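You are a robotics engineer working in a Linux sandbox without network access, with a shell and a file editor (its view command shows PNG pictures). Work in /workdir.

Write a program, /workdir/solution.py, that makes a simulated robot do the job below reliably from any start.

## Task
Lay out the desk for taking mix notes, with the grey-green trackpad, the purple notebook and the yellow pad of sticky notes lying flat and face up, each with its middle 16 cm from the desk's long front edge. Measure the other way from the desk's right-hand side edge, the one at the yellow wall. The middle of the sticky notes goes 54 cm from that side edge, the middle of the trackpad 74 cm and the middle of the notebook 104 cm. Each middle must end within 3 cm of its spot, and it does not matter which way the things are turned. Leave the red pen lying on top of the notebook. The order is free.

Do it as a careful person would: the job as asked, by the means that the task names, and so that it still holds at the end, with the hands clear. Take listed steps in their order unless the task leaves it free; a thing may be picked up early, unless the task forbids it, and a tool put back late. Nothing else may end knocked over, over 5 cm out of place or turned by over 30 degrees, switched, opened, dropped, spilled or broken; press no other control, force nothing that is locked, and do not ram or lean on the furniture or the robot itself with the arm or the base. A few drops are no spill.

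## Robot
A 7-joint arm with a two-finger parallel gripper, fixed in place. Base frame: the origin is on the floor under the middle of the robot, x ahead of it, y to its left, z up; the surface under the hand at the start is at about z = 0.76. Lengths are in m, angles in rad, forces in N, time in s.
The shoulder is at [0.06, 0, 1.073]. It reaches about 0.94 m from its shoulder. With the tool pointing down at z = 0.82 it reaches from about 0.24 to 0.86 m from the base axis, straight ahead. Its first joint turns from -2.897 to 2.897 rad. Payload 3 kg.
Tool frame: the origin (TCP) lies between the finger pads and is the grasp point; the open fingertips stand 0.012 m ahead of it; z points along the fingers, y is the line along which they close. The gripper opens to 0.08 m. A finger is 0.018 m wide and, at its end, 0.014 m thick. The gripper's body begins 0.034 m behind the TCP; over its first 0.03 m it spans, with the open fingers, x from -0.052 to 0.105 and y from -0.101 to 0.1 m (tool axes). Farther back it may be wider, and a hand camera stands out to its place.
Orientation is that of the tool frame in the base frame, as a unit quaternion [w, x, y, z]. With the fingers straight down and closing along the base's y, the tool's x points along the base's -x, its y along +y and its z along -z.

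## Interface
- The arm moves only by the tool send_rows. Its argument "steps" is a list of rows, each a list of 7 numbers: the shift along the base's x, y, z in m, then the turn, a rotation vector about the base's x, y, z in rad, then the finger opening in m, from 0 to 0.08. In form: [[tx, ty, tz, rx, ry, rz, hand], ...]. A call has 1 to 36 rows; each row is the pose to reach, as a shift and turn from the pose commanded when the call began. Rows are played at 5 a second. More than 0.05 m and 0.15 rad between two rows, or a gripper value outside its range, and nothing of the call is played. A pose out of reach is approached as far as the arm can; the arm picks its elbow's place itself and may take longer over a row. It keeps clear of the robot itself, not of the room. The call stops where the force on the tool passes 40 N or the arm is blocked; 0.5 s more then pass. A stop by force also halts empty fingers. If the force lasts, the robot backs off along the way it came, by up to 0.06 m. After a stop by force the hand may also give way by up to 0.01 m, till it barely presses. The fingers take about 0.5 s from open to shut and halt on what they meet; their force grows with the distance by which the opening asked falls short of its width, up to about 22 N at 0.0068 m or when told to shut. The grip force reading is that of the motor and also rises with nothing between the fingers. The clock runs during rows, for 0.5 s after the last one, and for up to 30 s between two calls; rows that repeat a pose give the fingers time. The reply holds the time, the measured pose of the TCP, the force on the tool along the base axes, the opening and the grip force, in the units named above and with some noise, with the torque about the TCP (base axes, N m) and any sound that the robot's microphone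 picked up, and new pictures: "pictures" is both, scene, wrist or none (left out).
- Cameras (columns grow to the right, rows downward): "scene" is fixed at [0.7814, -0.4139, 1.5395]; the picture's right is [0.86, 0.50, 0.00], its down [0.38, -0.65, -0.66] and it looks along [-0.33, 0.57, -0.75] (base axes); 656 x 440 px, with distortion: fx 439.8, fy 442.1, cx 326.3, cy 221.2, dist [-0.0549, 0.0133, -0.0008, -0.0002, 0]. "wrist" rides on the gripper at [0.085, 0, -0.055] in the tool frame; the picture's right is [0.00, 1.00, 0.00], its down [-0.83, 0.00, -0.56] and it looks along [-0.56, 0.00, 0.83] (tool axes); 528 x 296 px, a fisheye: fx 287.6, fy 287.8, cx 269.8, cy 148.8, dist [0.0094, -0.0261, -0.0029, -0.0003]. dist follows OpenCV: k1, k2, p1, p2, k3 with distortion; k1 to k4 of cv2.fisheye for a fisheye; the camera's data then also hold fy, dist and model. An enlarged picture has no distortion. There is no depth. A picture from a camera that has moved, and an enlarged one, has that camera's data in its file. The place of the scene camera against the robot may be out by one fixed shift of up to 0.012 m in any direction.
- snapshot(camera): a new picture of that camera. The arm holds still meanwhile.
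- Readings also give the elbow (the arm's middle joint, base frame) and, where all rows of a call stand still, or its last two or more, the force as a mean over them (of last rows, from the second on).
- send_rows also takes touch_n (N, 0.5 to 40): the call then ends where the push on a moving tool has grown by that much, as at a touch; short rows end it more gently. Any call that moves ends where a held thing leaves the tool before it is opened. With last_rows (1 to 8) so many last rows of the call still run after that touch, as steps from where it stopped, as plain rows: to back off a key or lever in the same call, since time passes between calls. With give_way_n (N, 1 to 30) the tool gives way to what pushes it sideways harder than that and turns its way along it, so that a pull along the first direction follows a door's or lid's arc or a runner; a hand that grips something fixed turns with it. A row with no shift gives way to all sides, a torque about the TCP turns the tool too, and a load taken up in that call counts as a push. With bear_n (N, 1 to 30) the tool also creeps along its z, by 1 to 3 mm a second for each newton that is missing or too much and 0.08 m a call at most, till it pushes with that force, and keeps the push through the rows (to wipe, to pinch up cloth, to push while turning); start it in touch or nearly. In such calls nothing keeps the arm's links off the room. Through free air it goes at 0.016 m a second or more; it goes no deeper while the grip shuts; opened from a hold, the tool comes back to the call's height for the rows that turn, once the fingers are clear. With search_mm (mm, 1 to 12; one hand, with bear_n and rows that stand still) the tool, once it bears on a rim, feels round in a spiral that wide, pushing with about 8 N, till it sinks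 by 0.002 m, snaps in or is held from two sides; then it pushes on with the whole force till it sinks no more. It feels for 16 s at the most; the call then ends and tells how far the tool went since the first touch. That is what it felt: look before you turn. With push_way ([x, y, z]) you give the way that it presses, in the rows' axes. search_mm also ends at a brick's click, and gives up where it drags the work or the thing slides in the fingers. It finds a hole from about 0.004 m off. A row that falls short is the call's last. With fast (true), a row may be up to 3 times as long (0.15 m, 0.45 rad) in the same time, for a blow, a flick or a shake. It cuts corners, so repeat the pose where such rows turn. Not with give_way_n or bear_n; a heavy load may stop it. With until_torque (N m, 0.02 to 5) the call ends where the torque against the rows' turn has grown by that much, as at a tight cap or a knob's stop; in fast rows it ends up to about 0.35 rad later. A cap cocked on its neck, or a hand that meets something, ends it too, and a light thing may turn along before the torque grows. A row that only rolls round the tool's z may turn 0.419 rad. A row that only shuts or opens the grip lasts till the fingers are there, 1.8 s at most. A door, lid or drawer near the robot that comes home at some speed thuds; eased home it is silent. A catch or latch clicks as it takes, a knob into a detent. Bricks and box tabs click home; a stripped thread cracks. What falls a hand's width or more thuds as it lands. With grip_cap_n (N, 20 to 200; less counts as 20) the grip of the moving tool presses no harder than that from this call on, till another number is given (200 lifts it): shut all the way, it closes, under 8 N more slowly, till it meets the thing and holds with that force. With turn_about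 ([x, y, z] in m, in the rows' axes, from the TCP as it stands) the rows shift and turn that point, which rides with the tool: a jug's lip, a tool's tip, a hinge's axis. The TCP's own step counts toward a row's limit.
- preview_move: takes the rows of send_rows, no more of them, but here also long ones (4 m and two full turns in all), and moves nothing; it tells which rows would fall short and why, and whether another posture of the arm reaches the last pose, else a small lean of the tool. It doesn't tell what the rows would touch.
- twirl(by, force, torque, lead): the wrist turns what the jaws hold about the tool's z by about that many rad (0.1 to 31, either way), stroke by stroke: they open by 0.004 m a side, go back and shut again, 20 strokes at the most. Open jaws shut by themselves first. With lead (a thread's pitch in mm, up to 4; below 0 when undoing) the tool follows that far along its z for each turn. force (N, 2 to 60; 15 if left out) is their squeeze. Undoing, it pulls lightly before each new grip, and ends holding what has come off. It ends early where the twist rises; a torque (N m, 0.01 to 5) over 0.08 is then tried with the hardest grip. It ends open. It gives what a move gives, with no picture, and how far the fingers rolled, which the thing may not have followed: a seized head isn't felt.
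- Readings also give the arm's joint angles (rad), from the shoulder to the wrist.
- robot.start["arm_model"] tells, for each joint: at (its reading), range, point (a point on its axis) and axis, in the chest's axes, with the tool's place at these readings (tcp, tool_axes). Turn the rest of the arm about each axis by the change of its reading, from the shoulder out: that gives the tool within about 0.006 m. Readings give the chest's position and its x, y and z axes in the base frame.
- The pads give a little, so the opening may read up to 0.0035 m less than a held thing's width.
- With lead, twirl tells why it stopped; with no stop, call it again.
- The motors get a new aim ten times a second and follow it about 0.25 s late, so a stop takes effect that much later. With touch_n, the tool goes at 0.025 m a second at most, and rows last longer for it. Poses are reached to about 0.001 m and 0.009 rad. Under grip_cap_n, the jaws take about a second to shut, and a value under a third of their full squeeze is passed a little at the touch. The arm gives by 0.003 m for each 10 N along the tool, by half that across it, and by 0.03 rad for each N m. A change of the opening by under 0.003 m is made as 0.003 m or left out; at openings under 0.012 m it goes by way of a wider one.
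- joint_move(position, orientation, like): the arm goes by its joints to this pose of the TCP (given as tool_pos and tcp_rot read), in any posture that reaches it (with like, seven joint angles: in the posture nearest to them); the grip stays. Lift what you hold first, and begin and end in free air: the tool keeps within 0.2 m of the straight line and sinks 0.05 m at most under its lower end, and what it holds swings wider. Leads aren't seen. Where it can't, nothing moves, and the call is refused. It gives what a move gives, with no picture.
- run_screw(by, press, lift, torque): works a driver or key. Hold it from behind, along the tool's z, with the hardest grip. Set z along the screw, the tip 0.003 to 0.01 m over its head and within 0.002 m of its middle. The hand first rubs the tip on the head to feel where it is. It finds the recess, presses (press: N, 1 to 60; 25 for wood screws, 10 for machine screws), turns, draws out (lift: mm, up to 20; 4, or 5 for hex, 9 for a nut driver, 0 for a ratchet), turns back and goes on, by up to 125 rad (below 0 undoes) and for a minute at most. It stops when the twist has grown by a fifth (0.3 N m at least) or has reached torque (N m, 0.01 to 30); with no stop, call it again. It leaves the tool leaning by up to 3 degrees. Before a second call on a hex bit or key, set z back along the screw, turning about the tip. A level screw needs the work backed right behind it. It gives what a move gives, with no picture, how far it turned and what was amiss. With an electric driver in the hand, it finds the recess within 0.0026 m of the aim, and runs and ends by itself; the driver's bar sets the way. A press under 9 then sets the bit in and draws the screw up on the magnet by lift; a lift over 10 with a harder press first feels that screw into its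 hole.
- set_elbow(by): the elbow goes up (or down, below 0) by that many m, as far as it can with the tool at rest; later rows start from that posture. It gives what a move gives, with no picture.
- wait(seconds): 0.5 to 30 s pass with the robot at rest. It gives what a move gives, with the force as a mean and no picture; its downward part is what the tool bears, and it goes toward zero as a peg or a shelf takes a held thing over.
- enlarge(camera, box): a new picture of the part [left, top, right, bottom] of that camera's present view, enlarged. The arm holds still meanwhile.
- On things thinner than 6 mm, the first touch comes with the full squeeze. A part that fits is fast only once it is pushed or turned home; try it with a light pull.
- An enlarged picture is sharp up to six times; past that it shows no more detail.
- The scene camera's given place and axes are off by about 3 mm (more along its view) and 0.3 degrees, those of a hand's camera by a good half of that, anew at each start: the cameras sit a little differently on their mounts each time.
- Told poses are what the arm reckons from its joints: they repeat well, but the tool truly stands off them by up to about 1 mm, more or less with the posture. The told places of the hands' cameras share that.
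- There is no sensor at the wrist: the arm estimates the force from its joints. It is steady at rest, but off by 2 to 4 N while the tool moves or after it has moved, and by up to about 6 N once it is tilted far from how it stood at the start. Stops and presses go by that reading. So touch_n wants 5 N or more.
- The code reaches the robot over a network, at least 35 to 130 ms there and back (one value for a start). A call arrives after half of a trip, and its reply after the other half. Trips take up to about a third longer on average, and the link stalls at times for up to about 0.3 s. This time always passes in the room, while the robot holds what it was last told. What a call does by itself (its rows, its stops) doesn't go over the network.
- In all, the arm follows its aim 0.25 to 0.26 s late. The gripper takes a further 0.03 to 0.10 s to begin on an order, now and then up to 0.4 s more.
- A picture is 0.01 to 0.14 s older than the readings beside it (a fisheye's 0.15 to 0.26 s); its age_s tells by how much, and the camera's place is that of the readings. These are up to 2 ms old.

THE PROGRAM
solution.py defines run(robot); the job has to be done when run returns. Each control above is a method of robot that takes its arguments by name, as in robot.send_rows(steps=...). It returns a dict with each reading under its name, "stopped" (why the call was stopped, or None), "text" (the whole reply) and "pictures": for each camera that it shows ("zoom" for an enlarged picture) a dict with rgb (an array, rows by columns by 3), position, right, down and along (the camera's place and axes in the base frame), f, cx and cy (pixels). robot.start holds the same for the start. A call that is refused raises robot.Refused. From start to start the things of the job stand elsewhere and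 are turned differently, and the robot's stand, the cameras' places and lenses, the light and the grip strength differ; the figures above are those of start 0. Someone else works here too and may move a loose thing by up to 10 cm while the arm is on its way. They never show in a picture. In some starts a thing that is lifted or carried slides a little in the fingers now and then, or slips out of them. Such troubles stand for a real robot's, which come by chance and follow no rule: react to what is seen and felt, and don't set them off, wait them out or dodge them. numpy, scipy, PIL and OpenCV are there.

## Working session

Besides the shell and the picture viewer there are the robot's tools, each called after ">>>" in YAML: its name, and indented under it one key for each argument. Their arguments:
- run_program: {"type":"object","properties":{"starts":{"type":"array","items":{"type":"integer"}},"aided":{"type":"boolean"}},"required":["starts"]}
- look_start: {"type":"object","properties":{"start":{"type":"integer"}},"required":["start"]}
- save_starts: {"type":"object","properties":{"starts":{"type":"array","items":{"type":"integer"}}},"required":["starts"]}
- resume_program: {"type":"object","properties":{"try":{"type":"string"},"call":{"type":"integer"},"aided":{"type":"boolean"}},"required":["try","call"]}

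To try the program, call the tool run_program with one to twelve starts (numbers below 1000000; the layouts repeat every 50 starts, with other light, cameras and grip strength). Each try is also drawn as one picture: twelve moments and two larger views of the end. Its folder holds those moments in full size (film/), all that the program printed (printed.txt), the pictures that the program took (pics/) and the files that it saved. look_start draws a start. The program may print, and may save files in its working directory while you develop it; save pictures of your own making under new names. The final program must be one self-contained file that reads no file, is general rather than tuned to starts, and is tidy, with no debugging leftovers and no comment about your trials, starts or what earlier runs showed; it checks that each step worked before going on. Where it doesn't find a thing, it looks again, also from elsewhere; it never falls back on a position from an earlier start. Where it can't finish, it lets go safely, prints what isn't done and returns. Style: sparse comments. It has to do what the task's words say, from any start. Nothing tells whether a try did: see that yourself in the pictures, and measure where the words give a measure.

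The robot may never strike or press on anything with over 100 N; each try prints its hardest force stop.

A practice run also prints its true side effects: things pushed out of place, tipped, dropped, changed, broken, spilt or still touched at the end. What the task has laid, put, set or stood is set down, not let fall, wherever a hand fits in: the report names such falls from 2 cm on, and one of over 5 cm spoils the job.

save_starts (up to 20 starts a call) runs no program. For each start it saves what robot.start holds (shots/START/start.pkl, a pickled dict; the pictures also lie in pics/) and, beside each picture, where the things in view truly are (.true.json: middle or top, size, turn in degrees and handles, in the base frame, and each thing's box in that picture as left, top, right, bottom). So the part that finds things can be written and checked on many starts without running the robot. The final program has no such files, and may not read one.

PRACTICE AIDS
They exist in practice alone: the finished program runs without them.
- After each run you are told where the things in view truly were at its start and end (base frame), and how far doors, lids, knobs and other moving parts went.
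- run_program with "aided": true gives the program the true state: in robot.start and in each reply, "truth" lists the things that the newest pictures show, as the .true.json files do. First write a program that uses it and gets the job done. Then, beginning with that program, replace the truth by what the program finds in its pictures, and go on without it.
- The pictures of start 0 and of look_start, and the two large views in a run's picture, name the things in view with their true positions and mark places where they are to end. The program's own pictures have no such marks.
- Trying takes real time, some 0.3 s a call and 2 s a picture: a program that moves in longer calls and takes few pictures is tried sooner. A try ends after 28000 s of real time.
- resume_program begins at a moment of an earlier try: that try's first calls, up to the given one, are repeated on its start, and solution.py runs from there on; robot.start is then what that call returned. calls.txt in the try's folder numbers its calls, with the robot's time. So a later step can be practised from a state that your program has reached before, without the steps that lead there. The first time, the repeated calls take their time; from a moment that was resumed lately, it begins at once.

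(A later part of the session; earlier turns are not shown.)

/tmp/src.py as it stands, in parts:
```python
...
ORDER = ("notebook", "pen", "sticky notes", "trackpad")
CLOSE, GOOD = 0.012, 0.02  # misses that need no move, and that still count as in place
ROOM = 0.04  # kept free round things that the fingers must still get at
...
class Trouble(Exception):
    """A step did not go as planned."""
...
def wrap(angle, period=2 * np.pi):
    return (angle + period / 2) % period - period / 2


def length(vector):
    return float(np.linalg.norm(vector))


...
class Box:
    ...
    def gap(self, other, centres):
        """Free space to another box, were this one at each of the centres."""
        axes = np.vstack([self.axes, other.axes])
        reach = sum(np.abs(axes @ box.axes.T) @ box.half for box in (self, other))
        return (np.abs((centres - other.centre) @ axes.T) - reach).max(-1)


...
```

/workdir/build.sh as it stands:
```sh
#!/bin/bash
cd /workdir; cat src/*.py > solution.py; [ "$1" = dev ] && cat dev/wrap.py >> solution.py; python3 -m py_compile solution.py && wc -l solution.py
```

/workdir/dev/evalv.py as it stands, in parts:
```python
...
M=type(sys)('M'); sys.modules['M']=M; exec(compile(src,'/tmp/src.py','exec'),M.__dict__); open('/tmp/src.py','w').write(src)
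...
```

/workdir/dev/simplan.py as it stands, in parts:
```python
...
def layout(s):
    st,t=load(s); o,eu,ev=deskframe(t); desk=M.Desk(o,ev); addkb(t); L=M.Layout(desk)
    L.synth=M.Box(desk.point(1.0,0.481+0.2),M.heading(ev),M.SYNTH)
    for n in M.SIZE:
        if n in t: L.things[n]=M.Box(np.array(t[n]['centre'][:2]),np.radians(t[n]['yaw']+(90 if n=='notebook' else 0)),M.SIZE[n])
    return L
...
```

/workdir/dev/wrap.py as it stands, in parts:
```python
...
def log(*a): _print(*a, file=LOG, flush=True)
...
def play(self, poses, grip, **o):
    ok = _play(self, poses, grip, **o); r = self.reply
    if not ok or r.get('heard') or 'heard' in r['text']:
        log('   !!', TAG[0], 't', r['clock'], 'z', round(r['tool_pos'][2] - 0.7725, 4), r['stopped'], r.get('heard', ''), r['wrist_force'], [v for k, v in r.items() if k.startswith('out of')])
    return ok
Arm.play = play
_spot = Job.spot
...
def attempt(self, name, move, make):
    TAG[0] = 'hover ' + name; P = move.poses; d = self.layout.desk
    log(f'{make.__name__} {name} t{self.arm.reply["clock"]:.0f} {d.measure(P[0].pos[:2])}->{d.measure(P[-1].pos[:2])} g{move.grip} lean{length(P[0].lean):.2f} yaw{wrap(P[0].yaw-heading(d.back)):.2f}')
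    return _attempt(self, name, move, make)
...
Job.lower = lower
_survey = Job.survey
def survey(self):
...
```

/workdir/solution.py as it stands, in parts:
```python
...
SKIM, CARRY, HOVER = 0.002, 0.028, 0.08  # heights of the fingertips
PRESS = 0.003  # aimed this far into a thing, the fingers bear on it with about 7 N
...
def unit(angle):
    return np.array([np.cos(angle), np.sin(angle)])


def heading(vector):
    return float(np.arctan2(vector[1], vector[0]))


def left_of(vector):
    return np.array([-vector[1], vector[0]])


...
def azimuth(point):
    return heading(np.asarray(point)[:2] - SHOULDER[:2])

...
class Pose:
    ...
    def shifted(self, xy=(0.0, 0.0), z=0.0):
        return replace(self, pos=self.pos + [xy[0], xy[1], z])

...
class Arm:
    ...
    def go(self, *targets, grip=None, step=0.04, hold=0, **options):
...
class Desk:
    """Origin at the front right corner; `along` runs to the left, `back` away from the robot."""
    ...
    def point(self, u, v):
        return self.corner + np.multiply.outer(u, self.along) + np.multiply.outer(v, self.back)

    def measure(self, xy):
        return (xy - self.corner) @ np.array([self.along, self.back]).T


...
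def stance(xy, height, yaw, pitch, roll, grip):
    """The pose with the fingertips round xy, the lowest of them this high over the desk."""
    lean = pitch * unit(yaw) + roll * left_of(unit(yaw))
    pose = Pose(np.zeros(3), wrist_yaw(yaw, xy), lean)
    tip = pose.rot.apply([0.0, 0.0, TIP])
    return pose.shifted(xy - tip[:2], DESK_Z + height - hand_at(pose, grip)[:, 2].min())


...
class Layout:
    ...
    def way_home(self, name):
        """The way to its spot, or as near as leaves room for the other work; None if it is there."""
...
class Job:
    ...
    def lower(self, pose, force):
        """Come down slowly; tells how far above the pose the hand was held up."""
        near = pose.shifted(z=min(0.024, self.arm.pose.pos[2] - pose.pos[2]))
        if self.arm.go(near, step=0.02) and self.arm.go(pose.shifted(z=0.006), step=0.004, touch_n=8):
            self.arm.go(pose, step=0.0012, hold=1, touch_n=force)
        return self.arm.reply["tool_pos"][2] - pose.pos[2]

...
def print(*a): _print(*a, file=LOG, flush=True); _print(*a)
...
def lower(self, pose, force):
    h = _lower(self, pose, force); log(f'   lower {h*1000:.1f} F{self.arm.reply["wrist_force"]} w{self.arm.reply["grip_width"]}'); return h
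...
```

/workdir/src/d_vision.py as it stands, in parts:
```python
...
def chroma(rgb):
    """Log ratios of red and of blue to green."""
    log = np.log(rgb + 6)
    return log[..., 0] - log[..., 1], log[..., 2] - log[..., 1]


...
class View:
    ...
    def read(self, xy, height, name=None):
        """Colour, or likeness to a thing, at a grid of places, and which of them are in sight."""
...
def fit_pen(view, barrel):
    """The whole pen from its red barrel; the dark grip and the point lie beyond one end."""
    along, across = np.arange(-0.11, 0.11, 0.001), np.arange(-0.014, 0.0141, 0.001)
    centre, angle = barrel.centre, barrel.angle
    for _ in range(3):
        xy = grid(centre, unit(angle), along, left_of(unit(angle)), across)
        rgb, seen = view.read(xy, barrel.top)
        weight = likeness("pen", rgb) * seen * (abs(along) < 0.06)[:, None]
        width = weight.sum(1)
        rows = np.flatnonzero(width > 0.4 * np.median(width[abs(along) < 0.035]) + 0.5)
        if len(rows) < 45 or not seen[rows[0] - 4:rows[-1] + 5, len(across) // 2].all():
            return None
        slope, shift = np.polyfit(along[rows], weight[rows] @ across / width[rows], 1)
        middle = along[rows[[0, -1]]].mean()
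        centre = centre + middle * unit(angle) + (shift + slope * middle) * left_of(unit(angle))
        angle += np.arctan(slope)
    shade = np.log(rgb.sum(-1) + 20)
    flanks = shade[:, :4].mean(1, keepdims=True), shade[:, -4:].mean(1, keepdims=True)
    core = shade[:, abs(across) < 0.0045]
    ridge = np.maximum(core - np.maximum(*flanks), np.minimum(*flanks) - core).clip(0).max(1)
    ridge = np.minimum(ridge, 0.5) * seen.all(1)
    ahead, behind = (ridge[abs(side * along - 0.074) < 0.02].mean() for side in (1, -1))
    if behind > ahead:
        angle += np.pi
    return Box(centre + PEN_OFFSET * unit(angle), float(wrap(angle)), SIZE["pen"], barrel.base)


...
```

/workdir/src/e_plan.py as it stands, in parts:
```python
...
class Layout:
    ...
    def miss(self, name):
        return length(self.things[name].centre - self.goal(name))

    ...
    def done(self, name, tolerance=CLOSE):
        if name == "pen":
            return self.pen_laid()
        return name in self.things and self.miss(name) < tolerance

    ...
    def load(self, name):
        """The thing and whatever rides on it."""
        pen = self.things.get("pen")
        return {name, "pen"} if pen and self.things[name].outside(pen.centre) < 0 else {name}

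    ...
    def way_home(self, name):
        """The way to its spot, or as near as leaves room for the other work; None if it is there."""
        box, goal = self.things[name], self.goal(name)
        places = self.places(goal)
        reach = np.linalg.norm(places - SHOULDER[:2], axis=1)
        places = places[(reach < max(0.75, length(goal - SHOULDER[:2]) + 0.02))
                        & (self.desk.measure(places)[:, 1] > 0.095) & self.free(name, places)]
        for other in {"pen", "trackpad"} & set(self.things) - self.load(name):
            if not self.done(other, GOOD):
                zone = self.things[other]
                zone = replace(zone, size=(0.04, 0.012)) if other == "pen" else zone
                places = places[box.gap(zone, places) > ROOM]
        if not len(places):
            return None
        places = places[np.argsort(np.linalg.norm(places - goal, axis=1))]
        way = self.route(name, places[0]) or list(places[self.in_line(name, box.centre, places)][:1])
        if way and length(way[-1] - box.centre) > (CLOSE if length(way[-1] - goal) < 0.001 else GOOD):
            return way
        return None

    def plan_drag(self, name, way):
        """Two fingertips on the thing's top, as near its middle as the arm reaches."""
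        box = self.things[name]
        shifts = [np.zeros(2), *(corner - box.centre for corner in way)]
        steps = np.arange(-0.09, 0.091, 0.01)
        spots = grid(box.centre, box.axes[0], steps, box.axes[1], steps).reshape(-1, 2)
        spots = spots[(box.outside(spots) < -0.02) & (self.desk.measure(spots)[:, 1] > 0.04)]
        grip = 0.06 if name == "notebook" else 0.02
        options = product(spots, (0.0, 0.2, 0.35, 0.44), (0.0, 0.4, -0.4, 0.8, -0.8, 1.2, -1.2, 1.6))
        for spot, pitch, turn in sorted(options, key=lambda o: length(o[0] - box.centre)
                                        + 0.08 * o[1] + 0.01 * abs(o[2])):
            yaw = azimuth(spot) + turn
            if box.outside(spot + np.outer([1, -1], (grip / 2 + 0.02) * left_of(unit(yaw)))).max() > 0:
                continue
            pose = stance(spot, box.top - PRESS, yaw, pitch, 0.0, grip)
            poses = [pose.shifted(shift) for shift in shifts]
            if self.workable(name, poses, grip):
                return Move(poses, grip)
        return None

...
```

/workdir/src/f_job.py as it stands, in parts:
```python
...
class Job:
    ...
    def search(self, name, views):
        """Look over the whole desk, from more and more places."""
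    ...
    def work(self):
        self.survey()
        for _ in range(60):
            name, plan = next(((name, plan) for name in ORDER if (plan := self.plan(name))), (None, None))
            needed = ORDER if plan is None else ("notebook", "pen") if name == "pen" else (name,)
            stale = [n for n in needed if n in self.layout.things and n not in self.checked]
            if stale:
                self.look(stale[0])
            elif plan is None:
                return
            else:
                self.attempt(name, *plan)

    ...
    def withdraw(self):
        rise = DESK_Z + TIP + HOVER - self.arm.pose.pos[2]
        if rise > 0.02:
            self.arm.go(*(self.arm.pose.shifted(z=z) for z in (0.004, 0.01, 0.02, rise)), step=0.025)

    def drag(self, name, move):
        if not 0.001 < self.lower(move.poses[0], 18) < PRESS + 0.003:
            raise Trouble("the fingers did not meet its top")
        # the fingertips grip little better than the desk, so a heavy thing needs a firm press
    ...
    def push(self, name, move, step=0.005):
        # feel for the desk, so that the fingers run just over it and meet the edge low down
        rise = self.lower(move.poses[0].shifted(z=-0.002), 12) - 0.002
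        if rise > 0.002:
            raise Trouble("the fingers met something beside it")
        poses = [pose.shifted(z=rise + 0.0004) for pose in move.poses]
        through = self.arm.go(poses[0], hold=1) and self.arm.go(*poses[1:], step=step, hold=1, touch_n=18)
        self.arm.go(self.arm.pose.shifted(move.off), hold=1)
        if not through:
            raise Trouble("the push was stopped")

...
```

View /workdir/runs/015_start8/film/02_41s.png

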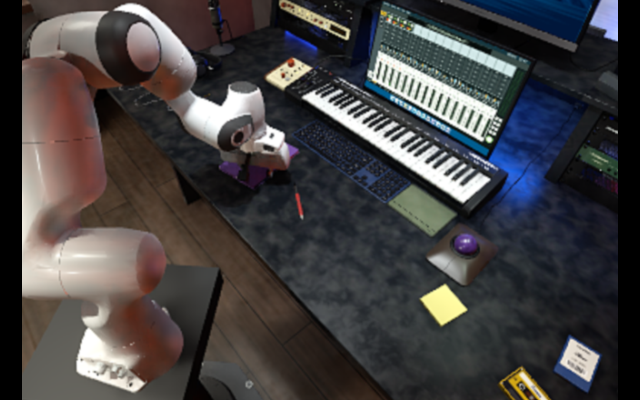

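```bash
cd /workdir && cat src/*.py > solution.py && cat >> solution.py <<'E'
import sys
def run(robot):
    sys.stdout=open('log.txt','w'); np.set_printoptions(precision=3,suppress=True)
    T={t['name']:t for t in robot.start['truth']}
    t=T['desk front']; eu=-unit(np.radians(t['yaw'])); ev=-left_of(eu); d=Desk(np.array(t['top'][:2])-0.99*eu-0.16*ev,ev)
    J=Job(robot); a=J.arm
    def nb():
        for t in a.reply['truth']:
            if t['name']=='notebook': return np.array(t['centre'][:2]),t['yaw']
        return np.zeros(2),0
    def tell(tag):
        c,y=nb(); r=a.reply
        print(tag,'tool',d.measure(np.array(r['tool_pos'][:2])),'z%.1f'%((r['tool_pos'][2]-0.7725)*1000),'F',r['wrist_force'],'nb',d.measure(c),y,(r['stopped'] or '')[:60],flush=True)
    c=np.array(T['notebook']['centre'][:2]); p=stance(c,0.013-PRESS,azimuth(c),0,0,0.06)
    a.go(p.shifted(z=HOVER),grip=0.06)
    print('lower',J.lower(p,18),a.reply['wrist_force'])
    p=p.shifted(z=-0.0035); a.go(p,step=0.002,pictures='scene'); tell('deep')
    legs=[(0,-0.04),(-0.06,-0.04),(-0.06,-0.04)]
    for u,v in legs:
        p=p.shifted(u*eu+v*ev); a.go(p,step=0.01,hold=1,pictures='scene'); tell('pos')
    for u,v in [(0.06,0.03),(0.06,0.0)]:
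        p=p.shifted(u*eu+v*ev); a.go(p,step=0.01,hold=1,pictures='scene'); tell('pos')
    a.go(p.shifted(z=0.004),step=0.002,hold=1,pictures='scene'); tell('up')
    p=a.pose
    a.go(p,hold=6,bear_n=18,pictures='scene'); tell('bear')
    for u,v in [(-0.06,0),(-0.06,-0.03),(0.06,0.03),(0.06,0),(0,0.03),(0,-0.04)]:
        p=p.shifted(u*eu+v*ev); a.go(p,step=0.01,hold=1,bear_n=18,pictures='scene'); tell('bear')
    print(a.reply['text'])
    a.go(a.pose.shifted(z=0.05),step=0.005,pictures='scene'); tell('up')
E
```

```text
(no output)
```

>>> run_program:
  starts: [8]
  aided: true

```text
start 8: the program ran to its end; ended at 38 s after 19 calls; force stops 0; side effects: none; picture: runs/016_start8/film.png
truly, at the start (base frame, m): trackpad middle [0.688, 0.427, 0.765], turned -45.0 degrees; desk front top [0.318, 0.417, 0.76], turned -45.0 degrees; notebook middle [0.164, 0.75, 0.766], turned -45.0 degrees; pen middle [0.342, 0.441, 0.765], turned 105.0 degrees; sticky notes middle [0.706, 0.137, 0.765], turned 123.0 degrees; control key middle [0.306, 0.73, 0.767], slid to -0.0 (shut 0.0, open 0.001); fn key middle [0.324, 0.712, 0.767], slid to -0.0 (shut 0.0, open 0.001); alt key middle [0.341, 0.697, 0.767], slid to -0.0 (shut 0.0, open 0.001); shift key middle [0.324, 0.738, 0.767], slid to -0.0 (shut 0.0, open 0.001); letter x key middle [0.358, 0.705, 0.767], slid to -0.0 (shut 0.0, open 0.001); space bar middle [0.394, 0.644, 0.767], slid to -0.0 (shut 0.0, open 0.001); letter c key middle [0.371, 0.692, 0.767], slid to -0.0 (shut 0.0, open 0.001); letter v key middle [0.384, 0.68, 0.767], slid to -0.0 (shut 0.0, open 0.001); caps key middle [0.333, 0.754, 0.768], slid to -0.0 (shut 0.0, open 0.001); letter b key middle [0.397, 0.667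, 0.767], slid to -0.0 (shut 0.0, open 0.001); letter n key middle [0.41, 0.654, 0.767], slid to -0.0 (shut 0.0, open 0.001)
truly, at the end (base frame, m): trackpad middle [0.688, 0.427, 0.765], turned -45.0 degrees; desk front top [0.318, 0.417, 0.76], turned -45.0 degrees; notebook middle [0.096, 0.68, 0.766], turned -47.0 degrees; pen middle [0.342, 0.441, 0.765], turned 105.0 degrees; sticky notes middle [0.706, 0.137, 0.765], turned 123.0 degrees; control key middle [0.306, 0.73, 0.767], slid to -0.0 (shut 0.0, open 0.001); fn key middle [0.324, 0.712, 0.767], slid to -0.0 (shut 0.0, open 0.001); shift key middle [0.324, 0.738, 0.767], slid to -0.0 (shut 0.0, open 0.001); alt key middle [0.341, 0.697, 0.767], slid to -0.0 (shut 0.0, open 0.001); caps key middle [0.333, 0.754, 0.768], slid to -0.0 (shut 0.0, open 0.001); letter z key middle [0.345, 0.718, 0.767], slid to -0.0 (shut 0.0, open 0.001); letter a key middle [0.351, 0.737, 0.768], slid to -0.0 (shut 0.0, open 0.001); letter x key middle [0.358, 0.705, 0.767], slid to -0.0 (shut 0.0, open 0.001); tab key middle [0.344, 0.769, 0.769], slid to -0.0 (shut 0.0, open 0.001); letter s key middle [0.364, 0.724, 0.768], slid to -0.0 (shut 0.0, open 0.001); letter q key middle [0.361, 0.753, 0.769], slid to -0.0 (shut 0.0, open 0.001)
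truly, parts that move: control key slides from 0 (shut) to 1 (open) mm: -0 at the start, -0 to -0 on the way, -0 at the end; fn key slides from 0 (shut) to 1 (open) mm: -0 at the start, -0 to -0 on the way, -0 at the end; alt key slides from 0 (shut) to 1 (open) mm: -0 at the start, -0 to -0 on the way, -0 at the end; shift key slides from 0 (shut) to 1 (open) mm: -0 at the start, -0 to -0 on the way, -0 at the end; letter x key slides from 0 (shut) to 1 (open) mm: -0 at the start, -0 to -0 on the way, -0 at the end; space bar slides from 0 (shut) to 1 (open) mm: -0 at the start, -0 to -0 on the way, -0 at the end; letter c key slides from 0 (shut) to 1 (open) mm: -0 at the start, -0 to -0 on the way, -0 at the end; letter v key slides from 0 (shut) to 1 (open) mm: -0 at the start, -0 to -0 on the way, -0 at the end
```

```bash
cd /workdir && cat runs/016*/log.txt | cut -c1-400 | head -40
```

```text
lower 0.0027000000000000357 [-0.6, -3.4, 4.7]
deep tool [1.334 0.287] z12.7 F [-0.9, -6.0, 9.7] nb [1.334 0.287] -45.0 
pos tool [1.334 0.25 ] z12.9 F [4.0, 2.4, 8.7] nb [1.334 0.251] -45.0 
pos tool [1.276 0.209] z12.9 F [-2.1, 4.5, 9.7] nb [1.276 0.209] -45.0 
pos tool [1.217 0.169] z12.8 F [-1.9, 4.2, 9.1] nb [1.217 0.169] -45.0 
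pos tool [1.274 0.198] z13.0 F [0.7, -4.3, 12.0] nb [1.273 0.198] -46.0 
pos tool [1.333 0.199] z12.8 F [5.0, -3.7, 11.0] nb [1.333 0.199] -46.0 
up tool [1.334 0.198] z13.1 F [2.5, -0.2, 5.2] nb [1.333 0.199] -46.0 
bear tool [1.334 0.198] z13.0 F [2.4, -7.1, 18.9] nb [1.333 0.199] -46.0 
bear tool [1.278 0.198] z12.9 F [-2.6, 3.6, 18.7] nb [1.277 0.2  ] -46.0 
bear tool [1.219 0.17 ] z12.8 F [-1.6, 7.9, 18.4] nb [1.218 0.171] -46.0 
bear tool [1.273 0.199] z12.6 F [1.9, -7.2, 19.0] nb [1.272 0.199] -47.0 
bear tool [1.333 0.2  ] z12.9 F [4.4, -4.9, 17.8] nb [1.332 0.201] -47.0 
bear tool [1.338 0.226] z13.0 F [-4.6, -3.9, 18.0] nb [1.336 0.226] -46.0 
bear tool [1.335 0.191] z12.9 F [2.6, 0.9, 18.4] nb [1.334 0.192] -47.0 
clock: 35.5
tool_pos: [0.0957, 0.683, 0.7854]
tcp_rot: [0.003, -0.656, 0.755, 0.002]
wrist_force: [2.6, 0.9, 18.4]
ft_torque: [-0.11, 0.06, -0.05]
grip_width: 0.0598
finger_force: 0.0
joint angles: [1.368, 0.815, 0.169, 1.637, -0.192, 0.7, 0.199]
elbow: [0.1038, 0.2831, 1.2311]
joints allow a turn about the tool's z of: [2.443, -4.189]
chest position: [-0.0, -0.0004, 1.0731]
chest axes: [[1.0, 0.0, 0.0], [0.0, 1.0, 0.0004], [0.0, -0.0004, 1.0]]
up tool [1.335 0.187] z51.9 F [0.6, 0.2, -1.3] nb [1.333 0.189] -47.0 
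```

```bash
cd /workdir/dev && python3 - <<'E'
from simplan import *
L=layout(8); T=L.things; d=L.desk; h=M.heading(d.along)
T['notebook'].centre=d.point(1.325,0.287); T['keyboard'].centre=d.point(1.025,0.422)
for a in (-30,150):
    T['pen'].centre=d.point(0.987,0.192); T['pen'].angle=h+np.radians(a)
    print([d.measure(p) for p in L.way_home('notebook')])
print(d.measure(layout(8).things['pen'].centre))
E
cd ..; sed -n 12,24p runs/015_start8/calls.txt; cat runs/015_start8/printed.txt | head; grep -n "deeper" runs/015_start8/solution.py
python3 - <<'E'
import cv2,glob,numpy as np
fs=sorted(glob.glob('/workdir/runs/015_start8/pics/*wrist.png')); print(fs[5:10])
ims=[cv2.imread(f) for f in fs[6:10]]
cv2.imwrite('/tmp/a.png',np.vstack([np.hstack(ims[:2]),np.hstack(ims[2:])]))
E
```

```text
[array([1.33, 0.24]), array([1.14, 0.16])]
[array([1.33, 0.24]), array([1.14, 0.16])]
[0.99  0.194]
12 26.1 s snapshot
13 28.4 s send_rows
14 28.5 s snapshot
15 29.9 s send_rows
16 31.6 s send_rows
17 33.6 s send_rows
18 34.6 s send_rows
19 40.7 s send_rows
20 42.5 s send_rows
21 44.4 s send_rows
22 44.5 s snapshot
23 46.2 s send_rows
24 46.4 s snapshot
The desk is laid out.
934:        deeper = 0.0035 * ((name == "notebook") + (name in self.slippery))
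935:        poses = [pose.shifted(z=-deeper) for pose in move.poses]
['/workdir/runs/015_start8/pics/012_wrist.png', '/workdir/runs/015_start8/pics/015_wrist.png', '/workdir/runs/015_start8/pics/017_wrist.png', '/workdir/runs/015_start8/pics/027_wrist.png', '/workdir/runs/015_start8/pics/030_wrist.png']
```

View /tmp/a.png

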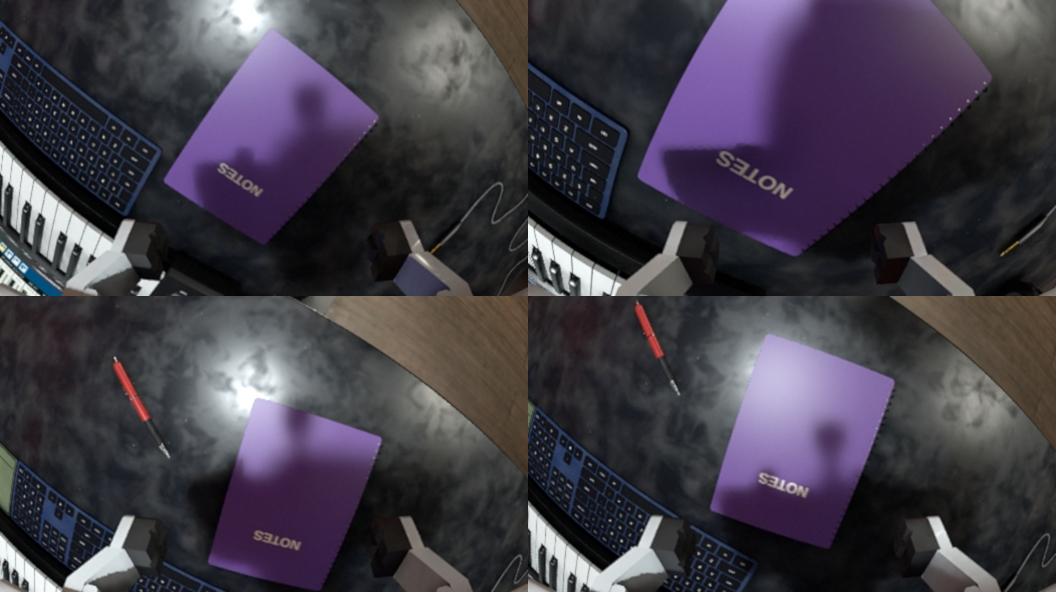

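```bash
cd /workdir && python3 - <<'E'
import re
def sub(f,a,b):
    s=open(f).read(); assert s.count(a)==1,(f,a,s.count(a)); open(f,'w').write(s.replace(a,b))
sub('src/d_vision.py','''    shade = np.log(rgb.sum(-1) + 20)
    flanks = shade[:, :4].mean(1, keepdims=True), shade[:, -4:].mean(1, keepdims=True)
    core = shade[:, abs(across) < 0.0045]
    ridge = np.maximum(core - np.maximum(*flanks), np.minimum(*flanks) - core).clip(0).max(1)
    ridge = np.minimum(ridge, 0.5) * seen.all(1)
    ahead, behind = (ridge[abs(side * along - 0.074) < 0.02].mean() for side in (1, -1))
''','''    shade = np.log(rgb.sum(-1) + 20)
    flanks = shade[:, :4].mean(1, keepdims=True), shade[:, -4:].mean(1, keepdims=True)
    core = shade[:, abs(across) < 0.0045]
    ridge = np.maximum(core - np.maximum(*flanks), np.minimum(*flanks) - core).clip(0).max(1)
    ridge = np.minimum(ridge, 0.5) * seen.all(1)
    red = chroma(rgb)[0][:, abs(across) < 0.003].mean(1)
    ring = ndimage.median_filter(red, 15) - red
    ahead, behind = (ridge[abs(side * along - 0.074) < 0.02].mean()
                     + 2 * ring[abs(side * along - 0.009) < 0.003].max() for side in (1, -1))
''')
sub('src/d_vision.py','''"""The whole pen from its red barrel; the dark grip and the point lie beyond one end."""''','''"""The whole pen from its red barrel; a metal ring and the dark grip lie toward the point."""''')
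sub('src/f_job.py','''        deeper = 0.0035 * ((name == "notebook") + (name in self.slippery))
        poses = [pose.shifted(z=-deeper) for pose in move.poses]
        if not (self.arm.go(poses[0], step=0.002) and self.arm.go(*poses[1:], step=0.01, hold=1)):
            raise Trouble("the slide was stopped")
''','''        press = {"bear_n": (18 if name == "notebook" else 10) + 5 * (name in self.slippery),
                 "push_way": [0, 0, -1]}
        if not (self.arm.go(self.arm.pose, hold=5, **press)
                and self.arm.go(*move.poses[1:], step=0.01, hold=1, **press)):
            raise Trouble("the slide was stopped")
''')
sub('src/f_job.py','''            self.arm.go(*(self.arm.pose.shifted(z=z) for z in (0.004, 0.01, 0.02, rise)), step=0.025)
''','''            self.arm.go(*(self.arm.pose.shifted(z=z) for z in (0.004, 0.01, 0.02, rise)),
                        step=0.025, hold=2)
            # bearing on a thing shifts the commanded pose by an amount that is not told
            self.arm.pose = replace(self.arm.pose, pos=np.array(self.arm.reply["tool_pos"], float))
''')
sub('src/f_job.py','if rise > 0.002:\n            raise Trouble("the fingers met something beside it")\n        poses','if rise > 0.003:\n            raise Trouble("the fingers met something beside it")\n        poses')
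sub('src/f_job.py','''needed = ORDER if plan is None else ("notebook", "pen") if name == "pen" else (name,)''','''needed = ORDER if plan is None else ORDER[:2] if name in ORDER[:2] else (name,)''')
sub('src/e_plan.py','''        for other in {"pen", "trackpad"} & set(self.things) - self.load(name):
            if not self.done(other, GOOD):
                zone = self.things[other]
                zone = replace(zone, size=(0.04, 0.012)) if other == "pen" else zone
                places = places[box.gap(zone, places) > ROOM]
''','''        crowding = False
        for other in {"pen", "trackpad"} & set(self.things) - self.load(name):
            if not self.done(other, GOOD):
                zone = self.things[other]
                zone = replace(zone, size=(0.04, 0.012)) if other == "pen" else zone
                places = places[box.gap(zone, places) > ROOM]
                crowding |= box.gap(zone, box.centre) < 0.6 * ROOM
''')
sub('src/e_plan.py','''        if way and length(way[-1] - box.centre) > (CLOSE if length(way[-1] - goal) < 0.001 else GOOD):
            return way
        return None
''','''        if not way or length(way[-1] - box.centre) < CLOSE:
            return None
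        left = length(way[-1] - goal)
        return way if crowding or left < CLOSE or self.miss(name) - left > 0.025 else None
''')
s=open('dev/wrap.py').read()
s=s.replace("_survey = Job.survey","""_drag = Job.drag
def drag(self, name, move):
    _drag(self, name, move); log(f'   dragged F{self.arm.reply["wrist_force"]} off{((self.arm.reply["tool_pos"]-move.poses[-1].pos)*1000).round(1)}')
Job.drag = drag
_withdraw = Job.withdraw
def withdraw(self):
    p = self.arm.pose.pos[:2]; _withdraw(self)
    if length(self.arm.pose.pos[:2] - p) > 0.0015 or abs(self.arm.pose.pos[2] - 0.8525) > 0.0015: log('   resync', ((self.arm.pose.pos - [*p, 0.8525]) * 1000).round(1))
Job.withdraw = withdraw
_survey = Job.survey""")
s=s.replace("f'{make.__name__} {name} t{self.arm.reply[\"clock\"]:.0f} {d.measure(P[0].pos[:2])}->{d.measure(P[-1].pos[:2])} g","f'{make.__name__} {name} t{self.arm.reply[\"clock\"]:.0f} {d.measure(P[0].pos[:2])}-{len(P)}->{d.measure(P[-1].pos[:2])} g")
open('dev/wrap.py','w').write(s)
E
cat > dev/brief.py <<'E'
import sys,glob,re,os,pickle
import numpy as np
sys.path.insert(0,'/workdir/dev')
from common import *
n=sys.argv[1] if len(sys.argv)>1 else sorted(os.listdir('/workdir/runs'))[-1][:3]
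for d in sorted(glob.glob(f'/workdir/runs/{n}_*'),key=lambda d:int(d.split('start')[1])):
    L=open(d+'/log.txt').read().split('\n'); moves=[]; odd=[]; low={}; kb=[]
    for l in L:
        w=l.split()
        if not w: continue
        if w[0] in('drag','push','pry','carry'): moves.append(w[0][:2]+':'+w[1][:2]); t=l
        elif w[0]=='spot':
            if 'FAILED' in l: odd.append(l.strip()); continue
            sc=float(re.search(r' s(\d\.\d+)',l)[1]); low[w[1][:2]]=min(low.get(w[1][:2],9),sc)
            if w[1]=='keyboard': kb.append(re.search(r'\[(.*?)\] (\S+)',l).groups())
            m=re.search(r'err \[(.*?)\] (\S+)',l)
            if m and (max(abs(float(x)) for x in m[1].split())>8 or abs(float(m[2]))>6): odd.append(l.strip())
        elif w[0] in('lower','dragged','resync'): pass
        elif w[0]=='desk':
            if max([abs(float(x)) for x in re.findall(r'-?\d+\.',l.split('err')[1].split('synth')[0])]+[0])>5 or int(w[-1])>6: odd.append(l)
        else: odd.append(l.strip()[:150])
    print('==',d.split('/')[-1],' '.join(moves),low,'kb',kb[:1],kb[-1:])
    for o in odd[:14]: print('     ',o)
E
./build.sh dev; cd dev; python3 simplan.py 2>&1 | grep -c . ; python3 simplan.py 2>&1 | grep LEFT
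```

```text
1073 solution.py
35
```

>>> run_program:
  starts: [9,10,4,23]
  aided: true

```text
start 9: the program ran to its end; ended at 222 s after 129 calls; force stops 1, the hardest at 40 N; side effects: none; picture: runs/017_start9/film.png
truly, at the start (base frame, m): trackpad middle [0.738, 0.165, 0.765], turned -90.0 degrees; desk front top [0.47, 0.42, 0.76], turned -90.0 degrees; notebook middle [0.51, 0.758, 0.766], turned -90.0 degrees; pen middle [0.402, 0.39, 0.765], turned -30.0 degrees; sticky notes middle [0.548, -0.063, 0.765], turned 6.0 degrees
truly, at the end (base frame, m): trackpad middle [0.483, 0.165, 0.765], turned -111.0 degrees; desk front top [0.47, 0.42, 0.76], turned -90.0 degrees; notebook middle [0.471, 0.472, 0.766], turned -91.0 degrees; pen middle [0.471, 0.47, 0.778], turned 0.0 degrees; sticky notes middle [0.472, -0.031, 0.765], turned 6.0 degrees; menu click button middle [0.66, -0.029, 0.776], slid to -0.0 (shut 0.0, open 0.001); main click button middle [0.657, 0.033, 0.776], slid to -0.0 (shut 0.0, open 0.001); trackpad click plate middle [0.482, 0.166, 0.768], slid to -0.0 (shut 0.0, open 0.001); trackball ball middle [0.703, 0.005, 0.795], turned -90.0 degrees; trackball middle [0.698, 0.002, 0.776], turned -88.0 degrees; cassette middle [0.51, -0.29, 0.766], turned -102.0 degrees; cassette middle [0.39, -0.28, 0.766], turned -83.0 degrees; backup drive middle [0.65, -0.325, 0.765], turned -82.0 degrees; treble b key middle [0.843, 0.115, 0.817], turned to -0.0 degrees (shut 0.0, open 3.0); highest c key middle [0.852, 0.094, 0.817], turned to -0.0 degrees (shut 0.0, open 3.0); treble a key middle [0.842, 0.139, 0.817], turned to -0.0 degrees (shut 0.0, open 3.0)
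truly, parts that move: tape rewind key slides from 0 (shut) to 3 (open) mm: -0 at the start, -0 to -0 on the way, -0 at the end; cassette lid turns from 0 (shut) to 100 (open) degrees: 0.3 at the start, 0.3 to 0.3 on the way, 0.3 at the end; tape play key slides from 0 (shut) to 3 (open) mm: -0 at the start, -0 to -0 on the way, -0 at the end; copy button slides from 0 (shut) to 2 (open) mm: -0 at the start, -0 to -0 on the way, -0 at the end; treble e key turns from 0 (shut) to 3 (open) degrees: -0 at the start, -0 to -0 on the way, -0 at the end; treble d key turns from 0 (shut) to 3 (open) degrees: -0 at the start, -0 to -0 on the way, -0 at the end; treble f key turns from 0 (shut) to 3 (open) degrees: -0 at the start, -0 to -0 on the way, -0 at the end; treble c key turns from 0 (shut) to 3 (open) degrees: -0 at the start, -0 to -0 on the way, -0 at the end
The desk is laid out.

start 10: the program ran to its end; ended at 245 s after 142 calls; force stops 1, the hardest at 40 N; side effects: none; picture: runs/017_start10/film.png
truly, at the start (base frame, m): trackpad middle [0.838, 0.165, 0.765], turned -90.0 degrees; desk front top [0.57, 0.42, 0.76], turned -90.0 degrees; notebook middle [0.598, 0.712, 0.766], turned -90.0 degrees; pen middle [0.536, 0.487, 0.765], turned -15.0 degrees; sticky notes middle [0.643, -0.022, 0.765], turned -164.0 degrees
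truly, at the end (base frame, m): trackpad middle [0.572, 0.174, 0.765], turned -108.0 degrees; desk front top [0.57, 0.42, 0.76], turned -90.0 degrees; notebook middle [0.572, 0.482, 0.766], turned -90.0 degrees; pen middle [0.57, 0.476, 0.777], turned 1.0 degrees; sticky notes middle [0.574, -0.024, 0.765], turned -164.0 degrees; second control key middle [0.786, 0.43, 0.767], slid to -0.0 (shut 0.0, open 0.001); left arrow key middle [0.785, 0.403, 0.767], slid to -0.0 (shut 0.0, open 0.001); menu key middle [0.786, 0.455, 0.767], slid to -0.0 (shut 0.0, open 0.001); second shift key middle [0.804, 0.441, 0.767], slid to -0.0 (shut 0.0, open 0.001); down arrow key middle [0.785, 0.384, 0.767], slid to -0.0 (shut 0.0, open 0.001); second alt key middle [0.787, 0.478, 0.767], slid to -0.0 (shut 0.0, open 0.001); up arrow key middle [0.803, 0.384, 0.767], slid to -0.0 (shut 0.0, open 0.001); right arrow key middle [0.784, 0.366, 0.767], slid to -0.0 (shut 0.0, open 0.001); slash key middle [0.805, 0.475, 0.767], slid to -0.0 (shut 0.0, open 0.001); enter key middle [0.822, 0.436, 0.768], slid to -0.0 (shut 0.0, open 0.001); apostrophe key middle [0.823, 0.465, 0.768], slid to -0.0 (shut 0.0, open 0.001)
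truly, parts that move: tape rewind key slides from 0 (shut) to 3 (open) mm: -0 at the start, -0 to -0 on the way, -0 at the end; tape play key slides from 0 (shut) to 3 (open) mm: -0 at the start, -0 to -0 on the way, -0 at the end; cassette lid turns from 0 (shut) to 100 (open) degrees: 0.3 at the start, 0.3 to 0.3 on the way, 0.3 at the end; menu click button slides from 0 (shut) to 1 (open) mm: -0 at the start, -0 to -0 on the way, -0 at the end; copy button slides from 0 (shut) to 2 (open) mm: -0 at the start, -0 to -0 on the way, -0 at the end; keypad enter key slides from 0 (shut) to 1 (open) mm: -0 at the start, -0 to -0 on the way, -0 at the end; keypad tab key slides from 0 (shut) to 1 (open) mm: -0 at the start, -0 to -0 on the way, -0 at the end; keypad full-stop key slides from 0 (shut) to 1 (open) mm: -0 at the start, -0 to -0 on the way, -0 at the end
The desk is laid out.

start 4: the program ran to its end; ended at 180 s after 106 calls; force stops 0; side effects: none; picture: runs/017_start4/film.png
truly, at the start (base frame, m): trackpad middle [0.678, 0.243, 0.765], turned -90.0 degrees; desk front top [0.57, 0.37, 0.76], turned -90.0 degrees; notebook middle [0.602, 0.555, 0.766], turned -90.0 degrees; pen middle [0.545, 0.403, 0.765], turned -51.0 degrees; sticky notes middle [0.651, -0.064, 0.765], turned 20.0 degrees; trackpad click plate middle [0.676, 0.243, 0.768], slid to -0.0 (shut 0.0, open 0.001); keypad enter key middle [0.788, 0.212, 0.767], slid to -0.0 (shut 0.0, open 0.001); keypad full-stop key middle [0.788, 0.231, 0.767], slid to -0.0 (shut 0.0, open 0.001); main click button middle [0.757, -0.017, 0.776], slid to -0.0 (shut 0.0, open 0.001); keypad zero key middle [0.788, 0.258, 0.767], slid to -0.0 (shut 0.0, open 0.001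); keypad tab key middle [0.806, 0.213, 0.767], slid to -0.0 (shut 0.0, open 0.001); keypad three key middle [0.806, 0.231, 0.767], slid to -0.0 (shut 0.0, open 0.001); right arrow key middle [0.787, 0.29, 0.767], slid to -0.0 (shut 0.0, open 0.001); keypad two key middle [0.806, 0.249, 0.767], slid to -0.0 (shut 0.0, open 0.001); keypad one key middle [0.806, 0.267, 0.767], slid to -0.0 (shut 0.0, open 0.001); down arrow key middle [0.787, 0.308, 0.767], slid to -0.0 (shut 0.0, open 0.001)
truly, at the end (base frame, m): trackpad middle [0.569, 0.111, 0.765], turned -90.0 degrees; desk front top [0.57, 0.37, 0.76], turned -90.0 degrees; notebook middle [0.568, 0.426, 0.766], turned -90.0 degrees; pen middle [0.567, 0.422, 0.778], turned -1.0 degrees; sticky notes middle [0.572, -0.08, 0.765], turned 20.0 degrees; menu click button middle [0.76, -0.079, 0.776], slid to -0.0 (shut 0.0, open 0.001); main click button middle [0.757, -0.017, 0.776], slid to -0.0 (shut 0.0, open 0.001); trackpad click plate middle [0.567, 0.111, 0.768], slid to -0.0 (shut 0.0, open 0.001); trackball ball middle [0.803, -0.045, 0.795], turned -90.0 degrees; trackball middle [0.798, -0.048, 0.776], turned -88.0 degrees; cassette middle [0.61, -0.34, 0.766], turned -102.0 degrees; cassette middle [0.49, -0.33, 0.766], turned -83.0 degrees; backup drive middle [0.75, -0.375, 0.765], turned -82.0 degrees; keypad enter key middle [0.788, 0.212, 0.767], slid to -0.0 (shut 0.0, open 0.001); treble b key middle [0.943, 0.065, 0.817], turned to -0.0 degrees (shut 0.0, open 3.0); highest c key middle [0.952, 0.044, 0.817], turned to -0.0 degrees (shut 0.0, open 3.0)
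truly, parts that move: trackpad click plate slides from 0 (shut) to 1 (open) mm: -0 at the start, -0 to -0 on the way, -0 at the end; keypad enter key slides from 0 (shut) to 1 (open) mm: -0 at the start, -0 to -0 on the way, -0 at the end; keypad full-stop key slides from 0 (shut) to 1 (open) mm: -0 at the start, -0 to -0 on the way, -0 at the end; main click button slides from 0 (shut) to 1 (open) mm: -0 at the start, -0 to -0 on the way, -0 at the end; keypad zero key slides from 0 (shut) to 1 (open) mm: -0 at the start, -0 to -0 on the way, -0 at the end; keypad tab key slides from 0 (shut) to 1 (open) mm: -0 at the start, -0 to -0 on the way, -0 at the end; keypad three key slides from 0 (shut) to 1 (open) mm: -0 at the start, -0 to -0 on the way, -0 at the end; right arrow key slides from 0 (shut) to 1 (open) mm: -0 at the start, -0 to -0 on the way, -0 at the end
The desk is laid out.

start 23: the program ran to its end; ended at 205 s after 113 calls; force stops 0; side effects: none; picture: runs/017_start23/film.png
truly, at the start (base frame, m): trackpad middle [0.738, 0.165, 0.765], turned -90.0 degrees; desk front top [0.47, 0.42, 0.76], turned -90.0 degrees; notebook middle [0.545, 0.765, 0.766], turned -90.0 degrees; pen middle [0.584, 0.262, 0.765], turned 24.0 degrees; sticky notes middle [0.549, -0.054, 0.765], turned 41.0 degrees; menu click button middle [0.66, -0.029, 0.776], slid to -0.0 (shut 0.0, open 0.001); main click button middle [0.657, 0.033, 0.776], slid to -0.0 (shut 0.0, open 0.001); trackball ball middle [0.703, 0.005, 0.795], turned -90.0 degrees; trackball middle [0.698, 0.002, 0.776], turned -88.0 degrees; cassette middle [0.39, -0.28, 0.766], turned -83.0 degrees; cassette middle [0.51, -0.29, 0.766], turned -102.0 degrees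; trackpad click plate middle [0.736, 0.165, 0.768], slid to -0.0 (shut 0.0, open 0.001)
truly, at the end (base frame, m): trackpad middle [0.48, 0.168, 0.765], turned -110.0 degrees; desk front top [0.47, 0.42, 0.76], turned -90.0 degrees; notebook middle [0.471, 0.479, 0.766], turned -90.0 degrees; pen middle [0.47, 0.474, 0.778], turned 1.0 degrees; sticky notes middle [0.473, -0.029, 0.765], turned 41.0 degrees; second control key middle [0.686, 0.432, 0.767], slid to -0.0 (shut 0.0, open 0.001); menu key middle [0.687, 0.457, 0.767], slid to -0.0 (shut 0.0, open 0.001); second shift key middle [0.704, 0.443, 0.767], slid to -0.0 (shut 0.0, open 0.001); left arrow key middle [0.685, 0.404, 0.767], slid to -0.0 (shut 0.0, open 0.001); second alt key middle [0.687, 0.479, 0.767], slid to -0.0 (shut 0.0, open 0.001); enter key middle [0.722, 0.438, 0.768], slid to -0.0 (shut 0.0, open 0.001); slash key middle [0.705, 0.477, 0.767], slid to -0.0 (shut 0.0, open 0.001); apostrophe key middle [0.723, 0.467, 0.768], slid to -0.0 (shut 0.0, open 0.001); down arrow key middle [0.685, 0.386, 0.767], slid to -0.0 (shut 0.0, open 0.001); up arrow key middle [0.703, 0.386, 0.767], slid to -0.0 (shut 0.0, open 0.001); full-stop key middle [0.706, 0.495, 0.767], slid to -0.0 (shut 0.0, open 0.001)
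truly, parts that move: menu click button slides from 0 (shut) to 1 (open) mm: -0 at the start, -0 to -0 on the way, -0 at the end; main click button slides from 0 (shut) to 1 (open) mm: -0 at the start, -0 to -0 on the way, -0 at the end; trackpad click plate slides from 0 (shut) to 1 (open) mm: -0 at the start, -0 to -0 on the way, -0 at the end; tape rewind key slides from 0 (shut) to 3 (open) mm: -0 at the start, -0 to -0 on the way, -0 at the end; cassette lid turns from 0 (shut) to 100 (open) degrees: 0.3 at the start, 0.3 to 0.3 on the way, 0.3 at the end; tape play key slides from 0 (shut) to 3 (open) mm: -0 at the start, -0 to -0 on the way, -0 at the end; treble d key turns from 0 (shut) to 3 (open) degrees: -0 at the start, -0 to -0 on the way, -0 at the end; treble e key turns from 0 (shut) to 3 (open) degrees: -0 at the start, -0 to -0 on the way, -0 at the end
The desk is laid out.
```

```bash
cd /workdir && python3 dev/brief.py
```

```text
== 017_start4 ca:pe dr:no dr:st pu:tr dr:no pu:tr {'no': 0.9, 'tr': 0.72, 'st': 1.21, 'pe': 1.25, 'ke': 0.86, 'ba': 1.01} kb [('1.03  0.424', '1')] [('1.03  0.424', '1')]
      The desk is laid out.
== 017_start9 dr:no ca:pe dr:no dr:st pr:tr pu:tr pu:tr pu:tr {'no': 1.0, 'tr': 0.71, 'st': 1.21, 'pe': 1.26, 'ke': 0.88, 'ba': 1.08} kb [('1.034 0.421', '1')] [('1.056 0.422', '-1')]
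      spot notebook v4 FAILED 0.47
      !! hover trackpad t 189.8 z 0.0014 stopped in row 2: the force on the tool passed its limit at 40 N (the readings are from after the stop); the comman
      The desk is laid out.
== 017_start10 ca:pe dr:no ca:pe dr:st pr:tr pu:tr pu:tr pu:tr pu:tr {'no': 0.67, 'tr': 0.72, 'st': 1.15, 'pe': 1.16, 'ke': 0.72, 'ba': 1.03} kb [('1.023 0.421', '1')] [('1.052 0.425', '-1')]
      !! hover trackpad t 191.1 z 0.0013 stopped in row 2: the force on the tool passed its limit at 40 N (the readings are from after the stop); the comman
      The desk is laid out.
== 017_start23 dr:no ca:pe dr:st pr:tr pu:tr pu:tr pu:tr {'no': 0.92, 'tr': 0.72, 'st': 1.17, 'pe': 1.19, 'ke': 0.87, 'ba': 1.06} kb [('1.03 0.42', '1')] [('1.056 0.423', '-1')]
      spot notebook v4 FAILED 0.51
      The desk is laid out.
```

```bash
cd /workdir && for s in 9 10; do echo == $s; grep -B4 -A3 '!!' runs/017_start$s/log.txt | cut -c1-420; done; grep -n -B7 -A2 " 189.8 s" runs/017_start9/calls.txt;  grep -h "dragged\|resync" runs/017*/log.txt | head -40
```

```text
== 9
   lower 2.9 F[-1.9, -0.3, 4.9] w0.0
  spot trackpad v28 [0.764 0.355] -19 s0.73 err [ 0. -1.] -1
push trackpad t172 [0.741 0.424]-3->[0.747 0.259] g0.06 lean0.20 yaw-0.33
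   lower 2.4 F[-1.3, 0.1, 6.4] w0.0598
   !! hover trackpad t 189.8 z 0.0014 stopped in row 2: the force on the tool passed its limit at 40 N (the readings are from after the stop); the commanded pose is now the measured one  [0.8, -0.4, 0.3] []
  spot trackpad v30 [0.79  0.203] -20 s0.78 err [ 1. -2.] -1
push trackpad t195 [0.881 0.237]-3->[0.823 0.195] g0.06 lean0.00 yaw1.21
   lower 1.7 F[-1.4, 0.4, 2.7] w0.0602
== 10
   lower 3.3 F[-5.2, -2.5, 8.1] w0.0
  spot trackpad v26 [0.758 0.349] -19 s0.83 err [-0. -2.] -0
push trackpad t174 [0.734 0.419]-3->[0.742 0.253] g0.06 lean0.20 yaw-0.34
   lower 2.8 F[-2.5, -0.9, 6.9] w0.0601
   !! hover trackpad t 191.1 z 0.0013 stopped in row 2: the force on the tool passed its limit at 40 N (the readings are from after the stop); the commanded pose is now the measured one  [0.0, -1.6, 1.8] []
  spot trackpad v28 [0.785 0.198] -19 s0.88 err [-2. -2.] 1
push trackpad t196 [0.877 0.229]-3->[0.822 0.193] g0.06 lean0.00 yaw1.24
   lower 1.6 F[-2.8, -1.6, 5.4] w0.0598
102-102 175.7 s send_rows
103-103 175.7 s snapshot
104-104 176.9 s send_rows
105-105 178.5 s send_rows
106-106 180.4 s send_rows
107-107 181.3 s send_rows
108-108 188.9 s send_rows
109:109 189.8 s send_rows
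110-110 192.0 s send_rows
111-111 194.9 s send_rows
   dragged F[-0.9, 4.3, 16.7] off[0.9 4.3 4.4]
   resync [-0.7  0.3 -3.9]
   dragged F[4.4, -2.1, 8.4] off[1.5 0.6 2.7]
   resync [-0.9  0.3 -2.1]
   dragged F[0.5, 6.7, 19.1] off[1.3 4.7 4.3]
   resync [-0.1 -0.2 -6.1]
   dragged F[1.2, 0.8, 9.0] off[ 2.8 -0.1  2.5]
   resync [ 0.1  0.8 -1.6]
   dragged F[1.9, 6.6, 17.2] off[2.9 5.3 3.1]
   resync [-0.2  0.2 -9.1]
   dragged F[5.2, 0.3, 10.4] off[2.9 0.5 2.7]
   resync [-0.6 -0.2 -2.1]
   dragged F[3.0, 6.9, 17.2] off[2.6 5.5 3. ]
   resync [ 0.  -0.8 -7.9]
   dragged F[2.5, 6.7, 16.8] off[1.3 4.8 4.3]
   resync [-0.5 -0.3 -7.3]
   dragged F[1.4, 7.2, 19.1] off[1.6 5.6 2.6]
   resync [-0.1 -0.2 -8.9]
   dragged F[2.9, -1.5, 10.4] off[ 2.7 -0.8  2.5]
   resync [ 0.6 -0.4 -1.6]
```

```bash
cd /workdir && cat > dev/ed.py <<'E'
def sub(f,a,b):
    f='/workdir/'+f; s=open(f).read(); assert s.count(a)==1,(f,a,s.count(a)); open(f,'w').write(s.replace(a,b))
E
cd dev && python3 - <<'E'
from ed import sub
sub('src/f_job.py','self.arm.go(self.arm.pose.shifted(move.off), hold=1)','self.arm.go(self.arm.pose.shifted(move.off, 0.004), step=0.002, hold=1)')
sub('src/e_plan.py','''        shifts = [np.zeros(2), *(corner - box.centre for corner in way)]
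''','''        shifts = [np.zeros(2), *(corner - box.centre for corner in way)]
        shifts[-1] = shifts[-1] + 0.004 * unit(heading(shifts[-1] - shifts[-2]))  # the arm gives
''')
sub('dev/wrap.py',"    return ok\nArm.play","    elif o.get('touch_n') == 18 and len(poses) > 3 and abs(poses[0].pos[2] - poses[-1].pos[2]) < 1e-5: log('   pushed', r['wrist_force'], ((r['tool_pos'] - poses[-1].pos) * 1000).round(1))\n    return ok\nArm.play")
sub('dev/brief.py',"'resync')","'resync','pushed')")
E
cd .. && ./build.sh dev
```

```text
1075 solution.py
```

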